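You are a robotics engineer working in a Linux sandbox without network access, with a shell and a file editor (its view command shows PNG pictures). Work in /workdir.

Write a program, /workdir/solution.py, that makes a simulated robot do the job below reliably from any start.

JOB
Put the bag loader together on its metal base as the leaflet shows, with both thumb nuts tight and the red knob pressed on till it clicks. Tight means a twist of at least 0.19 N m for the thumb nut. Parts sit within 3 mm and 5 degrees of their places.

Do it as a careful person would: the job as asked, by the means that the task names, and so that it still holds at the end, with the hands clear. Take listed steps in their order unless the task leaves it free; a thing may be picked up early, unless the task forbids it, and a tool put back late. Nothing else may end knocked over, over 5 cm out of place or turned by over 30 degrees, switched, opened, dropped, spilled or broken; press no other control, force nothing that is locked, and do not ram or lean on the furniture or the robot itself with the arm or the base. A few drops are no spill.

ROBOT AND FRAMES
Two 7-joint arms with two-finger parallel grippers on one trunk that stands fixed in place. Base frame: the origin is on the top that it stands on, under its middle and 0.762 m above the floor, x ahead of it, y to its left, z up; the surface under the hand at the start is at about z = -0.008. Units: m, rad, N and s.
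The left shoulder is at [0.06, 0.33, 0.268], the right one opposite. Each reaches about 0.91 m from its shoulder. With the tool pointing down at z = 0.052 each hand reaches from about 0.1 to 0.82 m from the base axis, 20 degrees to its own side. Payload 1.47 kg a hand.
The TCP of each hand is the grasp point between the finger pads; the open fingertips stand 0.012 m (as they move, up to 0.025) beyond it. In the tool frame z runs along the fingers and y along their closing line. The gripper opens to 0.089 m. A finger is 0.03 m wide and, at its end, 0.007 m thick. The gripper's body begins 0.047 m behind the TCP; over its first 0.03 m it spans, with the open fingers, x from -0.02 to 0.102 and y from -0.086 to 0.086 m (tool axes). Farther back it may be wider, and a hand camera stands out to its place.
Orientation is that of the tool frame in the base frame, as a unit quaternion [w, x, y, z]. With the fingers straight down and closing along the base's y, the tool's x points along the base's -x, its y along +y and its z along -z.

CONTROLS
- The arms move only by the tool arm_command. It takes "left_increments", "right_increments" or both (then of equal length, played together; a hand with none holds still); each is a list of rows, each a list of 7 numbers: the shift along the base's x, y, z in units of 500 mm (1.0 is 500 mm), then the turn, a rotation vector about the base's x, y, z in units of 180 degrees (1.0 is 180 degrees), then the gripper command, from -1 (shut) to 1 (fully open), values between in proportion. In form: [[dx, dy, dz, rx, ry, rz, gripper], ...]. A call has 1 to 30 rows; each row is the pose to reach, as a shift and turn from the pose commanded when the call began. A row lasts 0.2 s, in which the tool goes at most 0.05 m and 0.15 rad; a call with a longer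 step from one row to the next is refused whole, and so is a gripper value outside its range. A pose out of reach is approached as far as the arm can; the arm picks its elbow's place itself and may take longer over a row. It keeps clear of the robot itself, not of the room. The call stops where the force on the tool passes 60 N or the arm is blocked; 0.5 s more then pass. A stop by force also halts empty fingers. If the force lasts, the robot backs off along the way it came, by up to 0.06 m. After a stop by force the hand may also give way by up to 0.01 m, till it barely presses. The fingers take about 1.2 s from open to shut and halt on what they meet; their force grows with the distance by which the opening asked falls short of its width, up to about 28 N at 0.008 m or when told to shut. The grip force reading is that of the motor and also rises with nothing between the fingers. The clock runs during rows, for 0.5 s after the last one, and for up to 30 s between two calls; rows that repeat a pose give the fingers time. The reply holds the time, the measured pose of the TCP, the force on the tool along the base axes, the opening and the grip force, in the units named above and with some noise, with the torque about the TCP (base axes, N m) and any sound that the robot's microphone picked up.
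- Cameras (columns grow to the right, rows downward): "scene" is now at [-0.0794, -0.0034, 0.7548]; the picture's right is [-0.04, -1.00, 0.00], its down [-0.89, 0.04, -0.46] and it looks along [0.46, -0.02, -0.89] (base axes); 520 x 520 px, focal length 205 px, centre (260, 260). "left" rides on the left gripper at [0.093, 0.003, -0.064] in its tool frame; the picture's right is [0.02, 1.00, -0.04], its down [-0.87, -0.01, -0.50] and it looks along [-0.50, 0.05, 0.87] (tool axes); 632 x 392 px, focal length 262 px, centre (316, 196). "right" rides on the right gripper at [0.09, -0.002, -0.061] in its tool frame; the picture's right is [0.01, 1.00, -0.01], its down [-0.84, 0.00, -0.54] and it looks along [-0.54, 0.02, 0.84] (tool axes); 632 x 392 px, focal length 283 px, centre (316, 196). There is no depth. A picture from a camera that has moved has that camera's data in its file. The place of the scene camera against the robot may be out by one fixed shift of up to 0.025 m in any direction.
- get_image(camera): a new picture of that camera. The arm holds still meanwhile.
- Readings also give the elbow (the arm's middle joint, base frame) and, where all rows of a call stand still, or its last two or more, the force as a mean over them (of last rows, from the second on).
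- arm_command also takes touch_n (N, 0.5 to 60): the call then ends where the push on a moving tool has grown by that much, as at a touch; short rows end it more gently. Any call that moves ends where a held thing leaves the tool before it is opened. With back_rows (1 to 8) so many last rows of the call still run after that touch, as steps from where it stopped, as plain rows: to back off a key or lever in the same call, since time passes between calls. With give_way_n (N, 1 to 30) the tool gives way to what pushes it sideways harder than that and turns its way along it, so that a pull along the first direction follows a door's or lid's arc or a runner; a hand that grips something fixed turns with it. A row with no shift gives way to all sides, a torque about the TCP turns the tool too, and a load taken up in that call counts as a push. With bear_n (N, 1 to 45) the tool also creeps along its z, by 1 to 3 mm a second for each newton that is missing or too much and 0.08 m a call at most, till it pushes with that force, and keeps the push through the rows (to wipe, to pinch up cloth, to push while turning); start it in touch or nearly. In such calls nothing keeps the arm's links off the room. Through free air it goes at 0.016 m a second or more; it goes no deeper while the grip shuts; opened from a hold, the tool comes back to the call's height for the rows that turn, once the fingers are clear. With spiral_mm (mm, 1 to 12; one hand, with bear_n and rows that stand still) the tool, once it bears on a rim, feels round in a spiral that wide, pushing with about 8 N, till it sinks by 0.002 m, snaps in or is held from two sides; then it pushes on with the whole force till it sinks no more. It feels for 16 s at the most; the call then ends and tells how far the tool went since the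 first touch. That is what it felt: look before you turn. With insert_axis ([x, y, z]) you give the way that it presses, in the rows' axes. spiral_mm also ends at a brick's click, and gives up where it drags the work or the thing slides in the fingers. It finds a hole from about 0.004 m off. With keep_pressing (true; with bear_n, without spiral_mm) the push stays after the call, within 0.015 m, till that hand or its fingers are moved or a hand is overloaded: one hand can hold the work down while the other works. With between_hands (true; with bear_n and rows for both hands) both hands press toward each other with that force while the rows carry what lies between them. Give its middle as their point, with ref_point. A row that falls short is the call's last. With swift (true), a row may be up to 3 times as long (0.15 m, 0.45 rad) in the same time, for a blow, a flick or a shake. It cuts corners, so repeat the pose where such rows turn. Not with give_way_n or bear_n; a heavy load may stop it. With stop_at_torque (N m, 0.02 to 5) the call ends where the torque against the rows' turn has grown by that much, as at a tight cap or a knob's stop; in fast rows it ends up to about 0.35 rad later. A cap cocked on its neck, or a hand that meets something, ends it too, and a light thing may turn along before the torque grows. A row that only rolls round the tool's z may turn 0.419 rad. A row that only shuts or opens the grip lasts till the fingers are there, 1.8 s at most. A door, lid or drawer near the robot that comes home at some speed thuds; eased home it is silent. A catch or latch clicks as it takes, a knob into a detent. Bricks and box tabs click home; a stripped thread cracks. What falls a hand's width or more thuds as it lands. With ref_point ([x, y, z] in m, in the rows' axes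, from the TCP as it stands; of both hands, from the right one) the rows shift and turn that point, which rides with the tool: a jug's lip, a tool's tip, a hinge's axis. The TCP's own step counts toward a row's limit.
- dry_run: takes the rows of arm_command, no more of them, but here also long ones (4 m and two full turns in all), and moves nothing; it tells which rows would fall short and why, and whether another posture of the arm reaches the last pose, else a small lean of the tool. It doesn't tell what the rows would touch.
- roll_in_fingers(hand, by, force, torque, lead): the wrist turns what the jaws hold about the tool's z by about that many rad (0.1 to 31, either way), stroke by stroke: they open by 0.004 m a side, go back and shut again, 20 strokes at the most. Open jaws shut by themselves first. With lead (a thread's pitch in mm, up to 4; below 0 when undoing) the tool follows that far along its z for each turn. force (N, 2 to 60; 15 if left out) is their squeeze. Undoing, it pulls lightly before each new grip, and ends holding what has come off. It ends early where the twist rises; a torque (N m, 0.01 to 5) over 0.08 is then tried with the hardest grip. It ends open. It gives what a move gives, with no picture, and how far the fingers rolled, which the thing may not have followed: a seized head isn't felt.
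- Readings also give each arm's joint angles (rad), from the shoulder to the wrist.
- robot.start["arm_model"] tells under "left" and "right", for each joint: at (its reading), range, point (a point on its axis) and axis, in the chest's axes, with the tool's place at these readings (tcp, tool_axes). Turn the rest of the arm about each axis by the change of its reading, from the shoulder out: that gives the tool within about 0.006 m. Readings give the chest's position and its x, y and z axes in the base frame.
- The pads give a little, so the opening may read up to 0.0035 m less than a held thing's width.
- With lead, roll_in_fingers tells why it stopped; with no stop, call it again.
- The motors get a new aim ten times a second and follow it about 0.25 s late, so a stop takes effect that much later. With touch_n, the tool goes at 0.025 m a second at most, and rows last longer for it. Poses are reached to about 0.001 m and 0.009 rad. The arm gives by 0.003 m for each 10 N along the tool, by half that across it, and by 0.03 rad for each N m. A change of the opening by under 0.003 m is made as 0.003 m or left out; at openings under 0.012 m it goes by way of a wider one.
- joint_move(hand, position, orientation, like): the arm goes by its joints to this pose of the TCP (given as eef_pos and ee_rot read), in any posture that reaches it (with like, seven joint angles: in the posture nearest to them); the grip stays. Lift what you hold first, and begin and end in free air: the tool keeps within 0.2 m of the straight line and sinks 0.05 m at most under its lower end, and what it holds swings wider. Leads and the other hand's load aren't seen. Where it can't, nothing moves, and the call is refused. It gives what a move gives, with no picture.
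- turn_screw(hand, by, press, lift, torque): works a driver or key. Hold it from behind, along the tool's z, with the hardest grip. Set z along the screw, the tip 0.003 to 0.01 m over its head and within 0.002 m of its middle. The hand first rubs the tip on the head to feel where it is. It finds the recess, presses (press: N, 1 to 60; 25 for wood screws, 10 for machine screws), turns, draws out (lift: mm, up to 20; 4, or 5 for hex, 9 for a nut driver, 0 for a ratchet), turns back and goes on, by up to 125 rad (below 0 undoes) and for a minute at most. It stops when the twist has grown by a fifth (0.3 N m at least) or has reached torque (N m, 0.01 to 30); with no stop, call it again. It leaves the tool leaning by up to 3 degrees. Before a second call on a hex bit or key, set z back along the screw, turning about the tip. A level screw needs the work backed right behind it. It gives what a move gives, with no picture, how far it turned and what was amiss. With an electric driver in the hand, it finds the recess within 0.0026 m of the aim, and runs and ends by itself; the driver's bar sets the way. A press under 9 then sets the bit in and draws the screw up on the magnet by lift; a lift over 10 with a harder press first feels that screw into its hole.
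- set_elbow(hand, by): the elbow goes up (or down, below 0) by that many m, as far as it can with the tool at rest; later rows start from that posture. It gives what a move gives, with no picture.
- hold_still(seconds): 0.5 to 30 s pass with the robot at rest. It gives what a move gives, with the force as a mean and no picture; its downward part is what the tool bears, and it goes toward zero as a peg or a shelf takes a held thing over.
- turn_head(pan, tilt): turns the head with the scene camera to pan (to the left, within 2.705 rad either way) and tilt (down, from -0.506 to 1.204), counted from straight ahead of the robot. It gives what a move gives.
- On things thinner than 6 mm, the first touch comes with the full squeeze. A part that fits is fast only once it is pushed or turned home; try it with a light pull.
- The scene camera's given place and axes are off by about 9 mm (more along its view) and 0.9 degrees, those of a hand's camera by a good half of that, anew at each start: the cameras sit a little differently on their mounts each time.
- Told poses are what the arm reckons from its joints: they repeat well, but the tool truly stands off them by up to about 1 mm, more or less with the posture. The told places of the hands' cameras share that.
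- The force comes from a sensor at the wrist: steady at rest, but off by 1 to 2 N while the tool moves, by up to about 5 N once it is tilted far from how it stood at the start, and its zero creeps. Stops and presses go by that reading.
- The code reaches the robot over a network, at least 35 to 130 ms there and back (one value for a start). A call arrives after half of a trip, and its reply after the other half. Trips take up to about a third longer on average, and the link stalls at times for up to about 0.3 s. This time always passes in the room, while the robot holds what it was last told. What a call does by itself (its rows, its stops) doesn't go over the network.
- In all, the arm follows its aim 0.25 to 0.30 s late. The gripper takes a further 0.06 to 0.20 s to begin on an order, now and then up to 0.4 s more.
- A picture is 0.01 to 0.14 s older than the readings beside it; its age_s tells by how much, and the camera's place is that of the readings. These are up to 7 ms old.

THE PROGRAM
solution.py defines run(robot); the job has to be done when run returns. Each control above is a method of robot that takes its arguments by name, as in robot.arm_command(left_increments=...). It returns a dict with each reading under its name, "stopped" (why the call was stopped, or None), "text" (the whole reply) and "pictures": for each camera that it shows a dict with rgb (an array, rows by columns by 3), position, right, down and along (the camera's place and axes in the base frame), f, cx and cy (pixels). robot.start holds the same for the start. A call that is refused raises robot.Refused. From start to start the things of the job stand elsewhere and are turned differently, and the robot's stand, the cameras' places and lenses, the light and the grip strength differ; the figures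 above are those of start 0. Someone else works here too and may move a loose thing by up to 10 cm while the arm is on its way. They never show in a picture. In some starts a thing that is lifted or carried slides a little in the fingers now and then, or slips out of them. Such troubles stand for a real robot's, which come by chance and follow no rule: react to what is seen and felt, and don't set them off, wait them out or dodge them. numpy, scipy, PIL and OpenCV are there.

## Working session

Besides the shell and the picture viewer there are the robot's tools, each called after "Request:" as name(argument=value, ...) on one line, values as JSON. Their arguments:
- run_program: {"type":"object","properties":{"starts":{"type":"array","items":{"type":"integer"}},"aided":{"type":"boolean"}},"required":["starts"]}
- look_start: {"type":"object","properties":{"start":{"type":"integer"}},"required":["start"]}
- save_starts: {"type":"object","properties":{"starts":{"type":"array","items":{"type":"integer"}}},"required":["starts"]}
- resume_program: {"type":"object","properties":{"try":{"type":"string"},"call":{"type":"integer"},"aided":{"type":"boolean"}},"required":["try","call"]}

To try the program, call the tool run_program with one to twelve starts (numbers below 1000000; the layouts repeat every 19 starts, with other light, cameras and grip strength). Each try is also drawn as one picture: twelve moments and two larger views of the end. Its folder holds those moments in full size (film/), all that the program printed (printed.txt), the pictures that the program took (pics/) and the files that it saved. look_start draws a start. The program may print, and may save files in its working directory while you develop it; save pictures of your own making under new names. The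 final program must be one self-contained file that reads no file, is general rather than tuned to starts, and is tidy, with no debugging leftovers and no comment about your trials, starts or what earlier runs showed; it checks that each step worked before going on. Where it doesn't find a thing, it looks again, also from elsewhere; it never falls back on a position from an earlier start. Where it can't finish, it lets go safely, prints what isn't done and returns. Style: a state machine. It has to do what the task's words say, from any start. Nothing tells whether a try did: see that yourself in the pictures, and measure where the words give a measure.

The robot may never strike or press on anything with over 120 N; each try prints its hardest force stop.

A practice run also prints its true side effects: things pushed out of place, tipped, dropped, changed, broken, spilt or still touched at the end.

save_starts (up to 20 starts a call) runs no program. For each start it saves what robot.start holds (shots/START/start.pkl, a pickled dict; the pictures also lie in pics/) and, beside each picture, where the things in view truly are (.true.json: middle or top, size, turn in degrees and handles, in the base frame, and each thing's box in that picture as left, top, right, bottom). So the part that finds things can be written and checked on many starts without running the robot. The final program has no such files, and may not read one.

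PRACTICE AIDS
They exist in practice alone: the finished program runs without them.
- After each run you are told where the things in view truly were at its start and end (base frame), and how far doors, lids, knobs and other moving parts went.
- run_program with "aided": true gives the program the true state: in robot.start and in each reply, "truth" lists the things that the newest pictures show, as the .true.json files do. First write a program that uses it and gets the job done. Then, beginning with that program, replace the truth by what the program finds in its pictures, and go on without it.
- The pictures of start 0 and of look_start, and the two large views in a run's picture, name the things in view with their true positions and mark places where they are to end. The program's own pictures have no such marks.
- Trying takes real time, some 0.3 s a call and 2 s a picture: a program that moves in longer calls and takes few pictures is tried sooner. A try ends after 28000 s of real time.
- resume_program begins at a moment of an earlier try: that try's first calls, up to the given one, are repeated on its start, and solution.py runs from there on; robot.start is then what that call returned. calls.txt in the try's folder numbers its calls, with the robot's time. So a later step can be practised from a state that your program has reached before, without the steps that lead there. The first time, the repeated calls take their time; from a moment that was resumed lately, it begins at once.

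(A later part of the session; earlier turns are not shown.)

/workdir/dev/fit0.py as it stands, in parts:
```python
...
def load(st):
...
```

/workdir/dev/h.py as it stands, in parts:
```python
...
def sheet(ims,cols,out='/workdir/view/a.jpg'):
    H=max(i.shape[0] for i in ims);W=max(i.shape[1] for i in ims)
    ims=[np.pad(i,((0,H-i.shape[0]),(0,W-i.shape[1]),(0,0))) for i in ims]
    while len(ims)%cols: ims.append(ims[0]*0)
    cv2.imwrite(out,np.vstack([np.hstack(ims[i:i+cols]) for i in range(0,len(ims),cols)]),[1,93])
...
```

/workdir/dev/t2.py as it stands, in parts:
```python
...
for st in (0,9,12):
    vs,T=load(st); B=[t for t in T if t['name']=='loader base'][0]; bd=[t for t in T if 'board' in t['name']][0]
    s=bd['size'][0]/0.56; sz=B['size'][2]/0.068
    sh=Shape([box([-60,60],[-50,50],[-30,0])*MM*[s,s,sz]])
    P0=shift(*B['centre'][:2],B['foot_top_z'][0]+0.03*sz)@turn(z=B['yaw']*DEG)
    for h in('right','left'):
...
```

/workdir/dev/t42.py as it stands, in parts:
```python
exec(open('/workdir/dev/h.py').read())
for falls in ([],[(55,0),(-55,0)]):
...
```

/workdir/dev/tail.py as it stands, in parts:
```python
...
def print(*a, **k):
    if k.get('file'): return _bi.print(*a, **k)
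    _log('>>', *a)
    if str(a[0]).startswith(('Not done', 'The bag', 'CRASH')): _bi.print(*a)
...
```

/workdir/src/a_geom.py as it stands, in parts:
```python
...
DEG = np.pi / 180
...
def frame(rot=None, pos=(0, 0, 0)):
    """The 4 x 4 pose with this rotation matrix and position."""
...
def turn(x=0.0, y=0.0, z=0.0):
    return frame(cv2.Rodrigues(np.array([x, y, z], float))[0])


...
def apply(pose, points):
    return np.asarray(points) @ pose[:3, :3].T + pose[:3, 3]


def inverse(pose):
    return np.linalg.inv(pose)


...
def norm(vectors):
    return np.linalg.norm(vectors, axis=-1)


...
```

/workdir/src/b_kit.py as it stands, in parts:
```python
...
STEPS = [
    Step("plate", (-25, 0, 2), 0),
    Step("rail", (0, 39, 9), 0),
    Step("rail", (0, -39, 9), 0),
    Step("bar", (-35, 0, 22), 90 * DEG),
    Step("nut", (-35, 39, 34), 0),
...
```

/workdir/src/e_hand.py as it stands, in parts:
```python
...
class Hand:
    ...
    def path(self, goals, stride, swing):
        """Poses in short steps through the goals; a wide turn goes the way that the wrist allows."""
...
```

View /workdir/runs/036_start100/film.png

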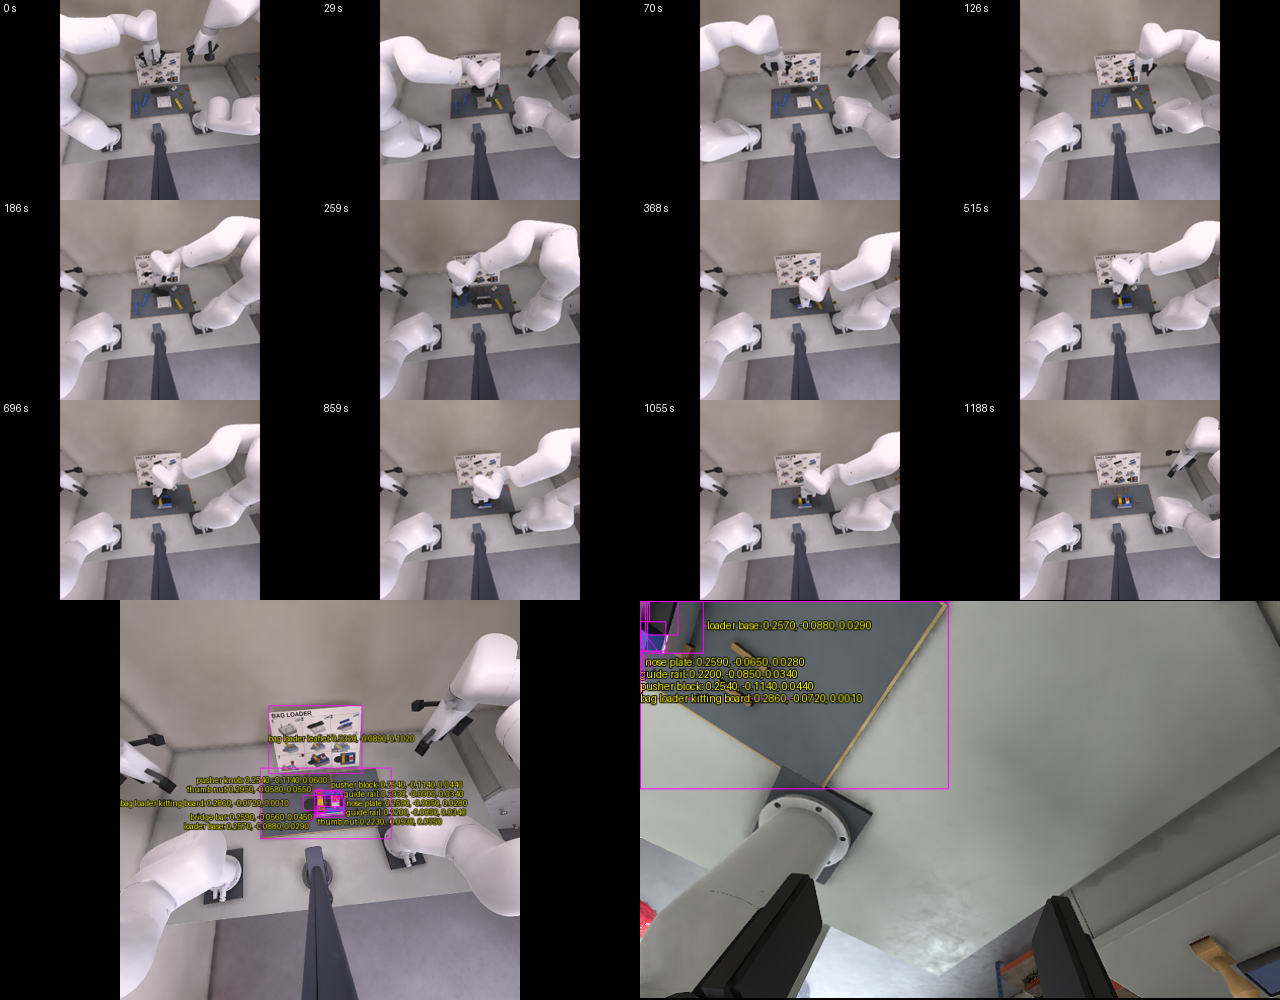

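```bash
cd /workdir && cat > dev/t43.py <<'E'
exec(open('/workdir/dev/h.py').read())
# reported end states: base, plate, rail, rail, bar, pusher, nut, nut, knob  (mm, deg)
R={100:"257,-88,29,-94 259,-65,28,-94 220,-85,34,86 293,-90,34,86 259,-56,45,87 254,-114,44,86 295,-58,55,0 223,-53,55,0 254,-114,60,0",
101:"187,3,35,-103 192,25,33,-103 221,-5,39,76 153,11,39,76 194,34,50,-104 182,-21,49,-104 228,25,61,0 161,42,61,0 182,-21,65,0",
102:"245,-14,39,-87 243,9,38,-86 209,-17,44,94 280,-11,44,94 242,17,56,94 246,-39,55,94 278,20,68,0 207,16,68,0 246,-39,72,0",
103:"219,7,42,-92 220,32,40,-92 182,9,47,88 256,6,47,-92 220,41,60,88 219,-19,58,-92 184,42,71,0 258,39,71,0 219,-19,77,0",
104:"324,-28,40,-90 324,-2,38,-90 285,-28,46,-90 362,-27,46,90 324,8,60,-90 325,-56,58,89 284,8,73,0 363,7,73,0 325,-56,78,0",
105:"331,77,37,-85 329,100,35,-85 368,81,42,96 294,73,42,96 328,110,56,-85 332,50,55,95 364,113,69,0 290,106,69,0 332,50,75,0",
106:"279,41,33,-105 285,64,31,-105 316,31,38,75 242,51,38,75 288,74,50,75 272,14,49,75 250,84,61,0 325,65,61,0 272,14,66,0",
107:"308,52,32,-99 312,74,30,-99 343,47,36,-99 274,57,36,81 312,83,47,-99 304,28,46,-99 278,89,57,0 347,78,57,0 304,28,61,0",
108:"240,-5,28,-102 244,17,26,-102 205,2,32,78 275,-12,32,78 247,26,42,-102 235,-30,41,78 212,33,52,0 281,18,52,0 235,-30,57,0",
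109:"284,-83,31,-91 284,-60,29,-91 321,-83,35,-91 248,-82,35,89 285,-50,46,89 284,-109,45,89 321,-51,57,0 248,-49,57,0 284,-109,61,0",
110:"215,-20,39,-93 215,4,37,-93 178,-18,44,-93 251,-21,44,87 216,13,57,87 213,-46,56,-93 179,15,70,0 252,11,70,0 213,-46,75,0",
111:"291,-50,30,-101 296,-26,28,-101 327,-57,34,79 255,-42,34,-101 298,-17,46,79 286,-77,45,79 261,-10,57,0 334,-25,57,0 286,-77,61,0"}
kinds='plate rail rail bar pusher nut nut knob'.split(); ims=[]
for st,txt in R.items():
    A=np.array([[float(x) for x in t.split(',')] for t in txt.split()])
    b=[t for t in json.load(open(f'/workdir/shots/{st%19}/pics/000_scene.true.json'))['things'] if t['name']=='loader base']
    if not b: b=[t for f in glob.glob(f'/workdir/shots/{st%19}/pics/*.true.json') for t in json.load(open(f))['things'] if t['name']=='loader base']
    b=b[0]; s=b['size'][0]/.12; sz=b['size'][2]/.068
    P=frame(pos=(*A[0,:2],1000*b['foot_top_z'][0]+30*sz))@turn(z=A[0,3]*DEG); out=[]
    for k,a in zip(kinds,A[1:]):
        p=apply(inverse(P),a[:3])-(0,0,10.15*sz*(k=='pusher'))
        e=min((p-np.array(S.seat)*(s,s,sz) for S in STEPS if S.kind==k),key=norm)
        out.append('%s %.1f(z%+.1f)'%(k,norm(e),e[2])+('' if k in('nut','knob') else '/%.0f°'%abs((a[3]-A[0,3]+45)%90-45)))
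    print(st,' '.join(out))
    f=sorted((f for f in glob.glob(f'/workdir/runs/036_start{st}/pics/*.png')),key=lambda f:int(os.path.basename(f).split('_')[0]))[-2]
    im=cv2.imread(f)[::-1,::-1][60:392,136:496]; im=cv2.resize((255*(im/255.)**.7).astype(np.uint8),None,fx=1.35,fy=1.35,interpolation=cv2.INTER_CUBIC)
    cv2.putText(im,str(st),(5,22),0,0.8,(0,255,255),2); ims.append(im)
sheet(ims,4)
E
python3 dev/t43.py; grep -h "roll_in_fingers" runs/035_start71/log.txt | cut -c1-420 | tail -3;  grep -h -i "snap\|click" runs/035_start71/log.txt | cut -c1-300
```

```text
100 plate 0.5(z+0.2)/0° rail 1.1(z+0.2)/0° rail 0.5(z+0.2)/0° bar 0.4(z-0.1)/1° pusher 1.3(z+0.5)/0° nut 0.6(z-0.5) nut 0.6(z-0.5) knob 1.2(z+0.1)
101 plate 0.4(z+0.2)/0° rail 0.3(z+0.2)/1° rail 0.3(z+0.2)/1° bar 0.6(z-0.1)/1° pusher 0.9(z+0.5)/1° nut 0.8(z+0.5) nut 1.2(z+0.5) knob 0.7(z+0.1)
102 plate 0.8(z-0.1)/1° rail 1.4(z-0.7)/1° rail 1.5(z-0.7)/1° bar 1.9(z-0.9)/1° pusher 0.7(z-0.2)/1° nut 1.1(z-0.2) nut 0.7(z-0.2) knob 1.2(z-0.9)
558 t1422 roll_in_fingers r  {'by': 8.0, 'lead': 1.0, 'torque': 0.28} p [248.  -48.3  80. ] F [-0.3, -0.3, 0.7] w39.2 g0 q7 0.1 fingers rolled: 7.994 | strokes: 4
561 t1465 roll_in_fingers r  {'by': 8.0, 'lead': 1.0, 'torque': 0.28} p [247.5 -48.4  79.3] F [-0.7, -0.5, 0.7] w38.9 g0 q7 0.1 fingers rolled: 7.994 | strokes: 4
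564 t1494 roll_in_fingers r  {'by': 8.0, 'lead': 1.0, 'torque': 0.28} p [247.5 -48.7  80.5] F [-0.2, 0.2, 0.6] w38.9 g0 q7 0.6 fingers rolled: 3.107 | strokes: 3 | stopped: the twist at the wrist rose to the torque asked for
699 t1684  r n2 d[-0.7 -0.8 -2. ]  p [ 284.6 -107.2   97. ] F [-1.0, -1.4, 39.9] w0.0 g22 q7 -0.3 heard: snapTraceback (most recent call last):
  File "/workdir/dev/t43.py", line 20, in <module>
    b=b[0]; s=b['size'][0]/.12; sz=b['size'][2]/.068
      ~^^^
IndexError: list index out of range
```

View /workdir/view/a.jpg

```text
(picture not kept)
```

```bash
cd /workdir && python3 - <<'E'
s=open('dev/t43.py').read()
s=s.replace("    b=b[0];","""    for d in sorted(glob.glob('/workdir/runs/*/rec.pkl'))[::-1]:
        if not b and int(d.split('start')[1].split('/')[0])%19==st%19: b=[t for r in pickle.load(open(d,'rb')) if isinstance(r[2],dict) for t in r[2].get('truth',[]) if t['name']=='loader base']
    b=b[0];""")
open('dev/t43.py','w').write(s)
E
python3 dev/t43.py
```

```text
100 plate 0.5(z+0.2)/0° rail 1.1(z+0.2)/0° rail 0.5(z+0.2)/0° bar 0.4(z-0.1)/1° pusher 1.3(z+0.5)/0° nut 0.6(z-0.5) nut 0.6(z-0.5) knob 1.2(z+0.1)
101 plate 0.4(z+0.2)/0° rail 0.3(z+0.2)/1° rail 0.3(z+0.2)/1° bar 0.6(z-0.1)/1° pusher 0.9(z+0.5)/1° nut 0.8(z+0.5) nut 1.2(z+0.5) knob 0.7(z+0.1)
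102 plate 0.8(z-0.1)/1° rail 1.4(z-0.7)/1° rail 1.5(z-0.7)/1° bar 1.9(z-0.9)/1° pusher 0.7(z-0.2)/1° nut 1.1(z-0.2) nut 0.7(z-0.2) knob 1.2(z-0.9)
103 plate 1.4(z+0.5)/0° rail 0.9(z+0.6)/0° rail 0.6(z+0.6)/0° bar 1.1(z+0.8)/0° pusher 1.2(z+0.6)/0° nut 1.0(z-0.1) nut 0.8(z-0.1) knob 1.5(z+1.0)
104 plate 1.1(z-0.4)/0° rail 0.1(z+0.1)/0° rail 1.4(z+0.1)/0° bar 1.0(z+0.2)/0° pusher 1.0(z+0.2)/1° nut 1.4(z+0.3) nut 0.3(z+0.3) knob 1.0(z-0.1)
105 plate 0.8(z-0.4)/0° rail 1.2(z-0.9)/1° rail 1.2(z-0.9)/1° bar 0.8(z-0.8)/0° pusher 1.4(z+0.2)/0° nut 1.3(z-0.7) nut 1.6(z-0.7) knob 1.4(z-0.1)
106 plate 1.0(z-0.6)/0° rail 0.3(z-0.3)/0° rail 0.3(z-0.3)/0° bar 0.8(z-0.7)/0° pusher 0.4(z+0.1)/0° nut 1.5(z-1.2) nut 1.4(z-1.2) knob 1.0(z-1.0)
107 plate 1.0(z-0.8)/0° rail 1.0(z-0.7)/0° rail 0.9(z-0.7)/0° bar 1.1(z-0.6)/0° pusher 0.7(z-0.0)/0° nut 1.1(z-0.6) nut 0.9(z-0.6) knob 1.1(z-0.8)
108 plate 0.9(z-0.4)/0° rail 0.4(z-0.1)/0° rail 0.4(z-0.1)/0° bar 1.0(z-0.8)/0° pusher 0.5(z-0.3)/0° nut 1.1(z-0.7) nut 1.3(z-0.7) knob 0.4(z+0.2)
109 plate 0.7(z-0.2)/0° rail 0.8(z-0.4)/0° rail 0.9(z-0.4)/0° bar 1.0(z-0.9)/0° pusher 0.6(z-0.2)/0° nut 0.6(z-0.5) nut 0.6(z-0.5) knob 1.1(z-0.9)
110 plate 1.4(z+0.0)/0° rail 0.7(z+0.0)/0° rail 1.0(z+0.0)/0° bar 0.8(z+0.0)/0° pusher 1.1(z+0.9)/0° nut 1.8(z+1.0) nut 1.5(z+1.0) knob 1.2(z+1.0)
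111 plate 1.1(z-0.7)/0° rail 1.1(z-1.0)/0° rail 1.4(z-1.0)/0° bar 1.0(z-0.6)/0° pusher 0.9(z+0.0)/0° nut 0.5(z-0.4) nut 0.8(z-0.4) knob 1.3(z-0.9)
```

View /workdir/view/a.jpg

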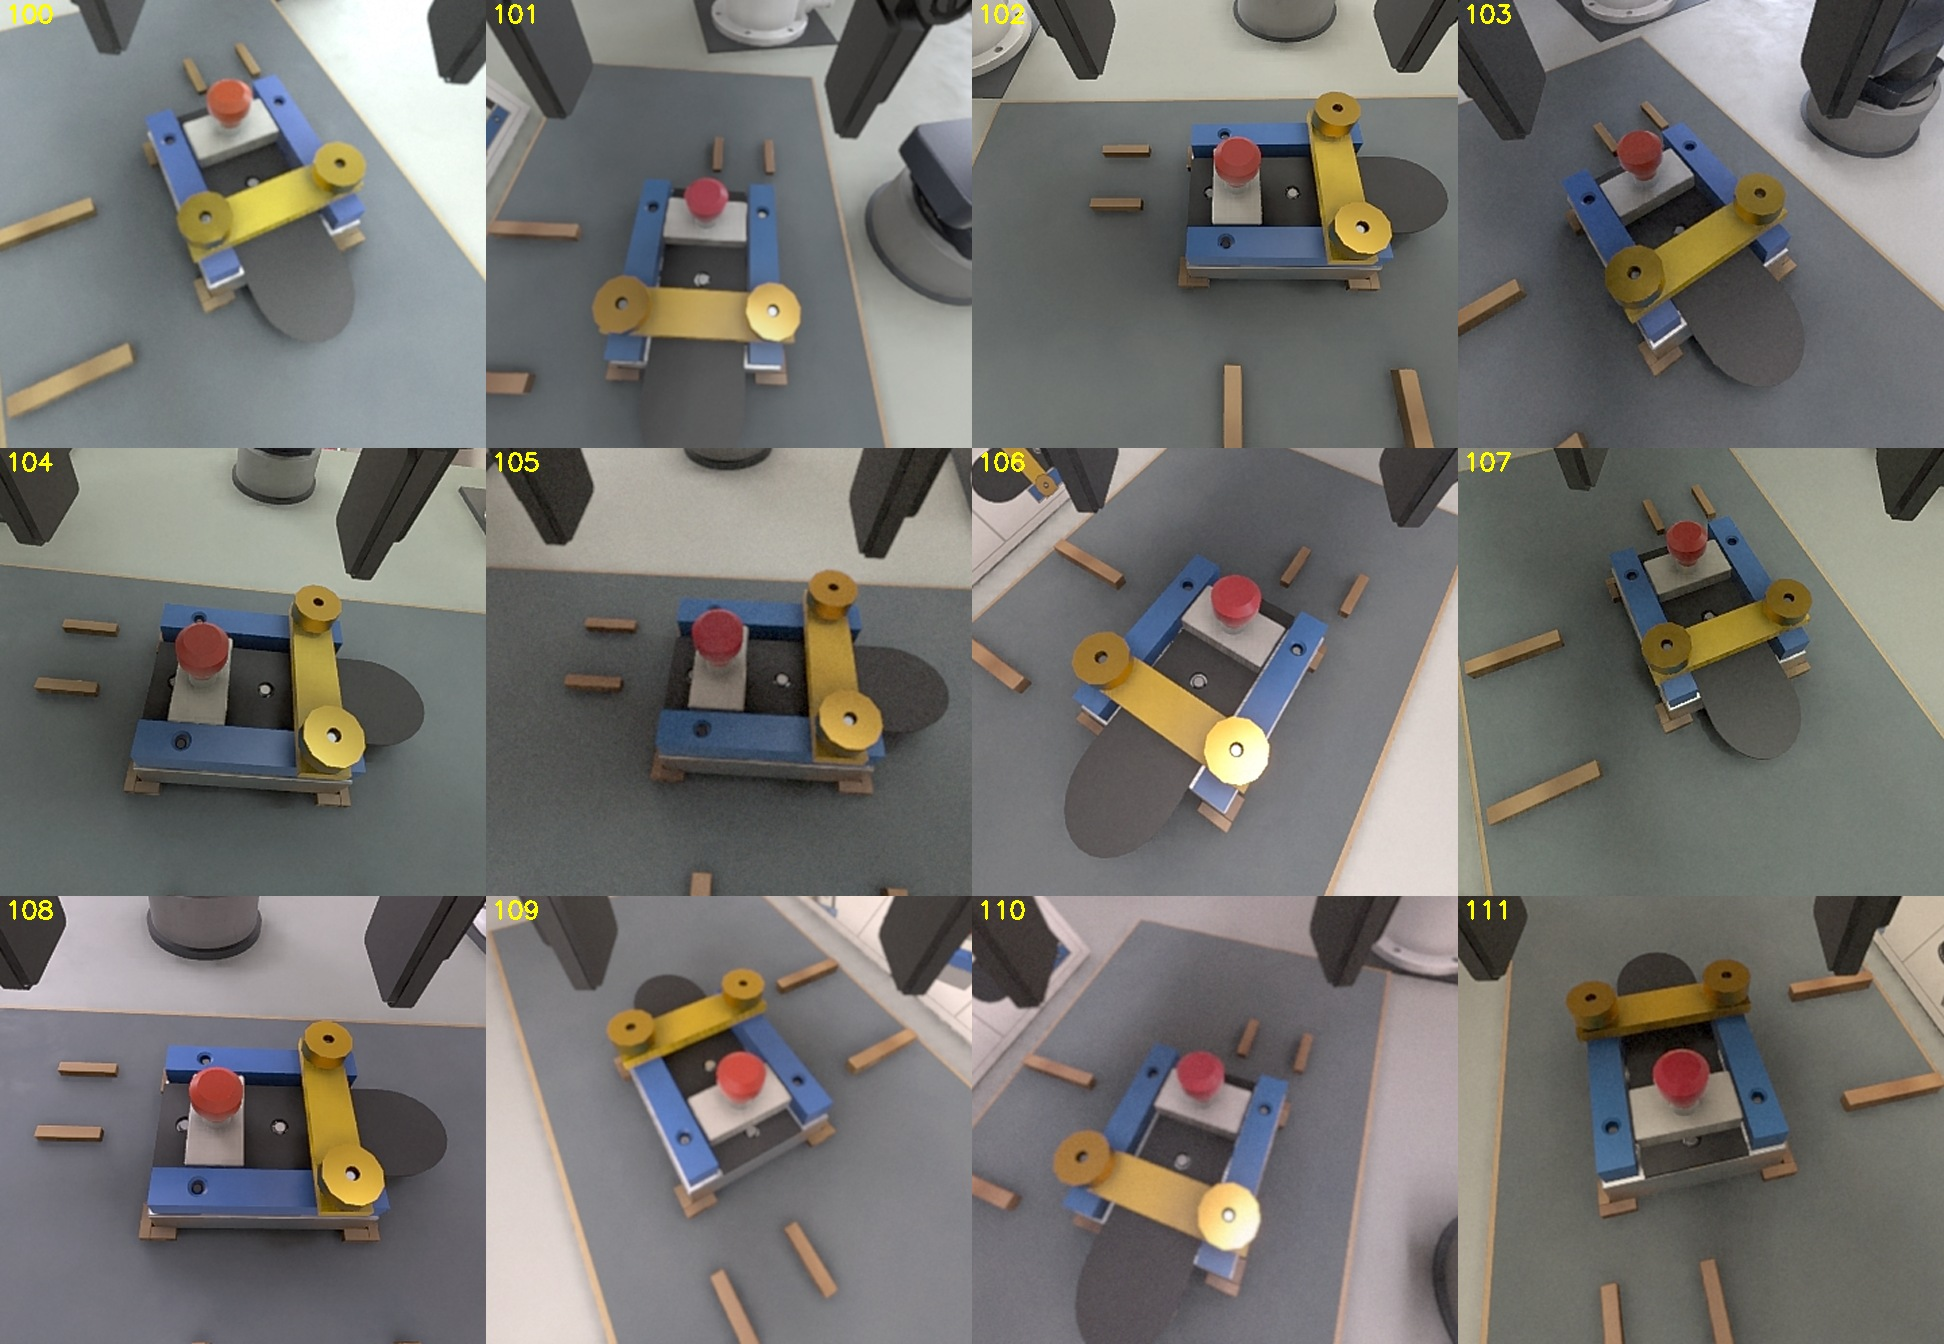

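```bash
cd /workdir && cat > dev/t44.py <<'E'
# t44.py run from to [cols] : contact sheet of the program's pictures
exec(open('/workdir/dev/h.py').read())
num=lambda f:int(os.path.basename(f).split('_')[0]); ims=[]
for spec in sys.argv[1:]:
    d,a,b=spec.split(':')
    for f in sorted(glob.glob(f'/workdir/runs/{d}/pics/*.png'),key=num):
        if int(a)<=num(f)<=int(b):
            im=cv2.resize((255*(cv2.imread(f)[::-1,::-1]/255.)**.7).astype(np.uint8)[:,80:552],None,fx=.4,fy=.4,interpolation=cv2.INTER_AREA)
            cv2.putText(im,d[9:]+':%d'%num(f),(3,14),0,0.5,(0,255,255),1); ims.append(im)
print(len(ims)); sheet(ims,10)
E
python3 dev/t44.py 036_start100:95:340 036_start103:95:700
```

```text
106
```

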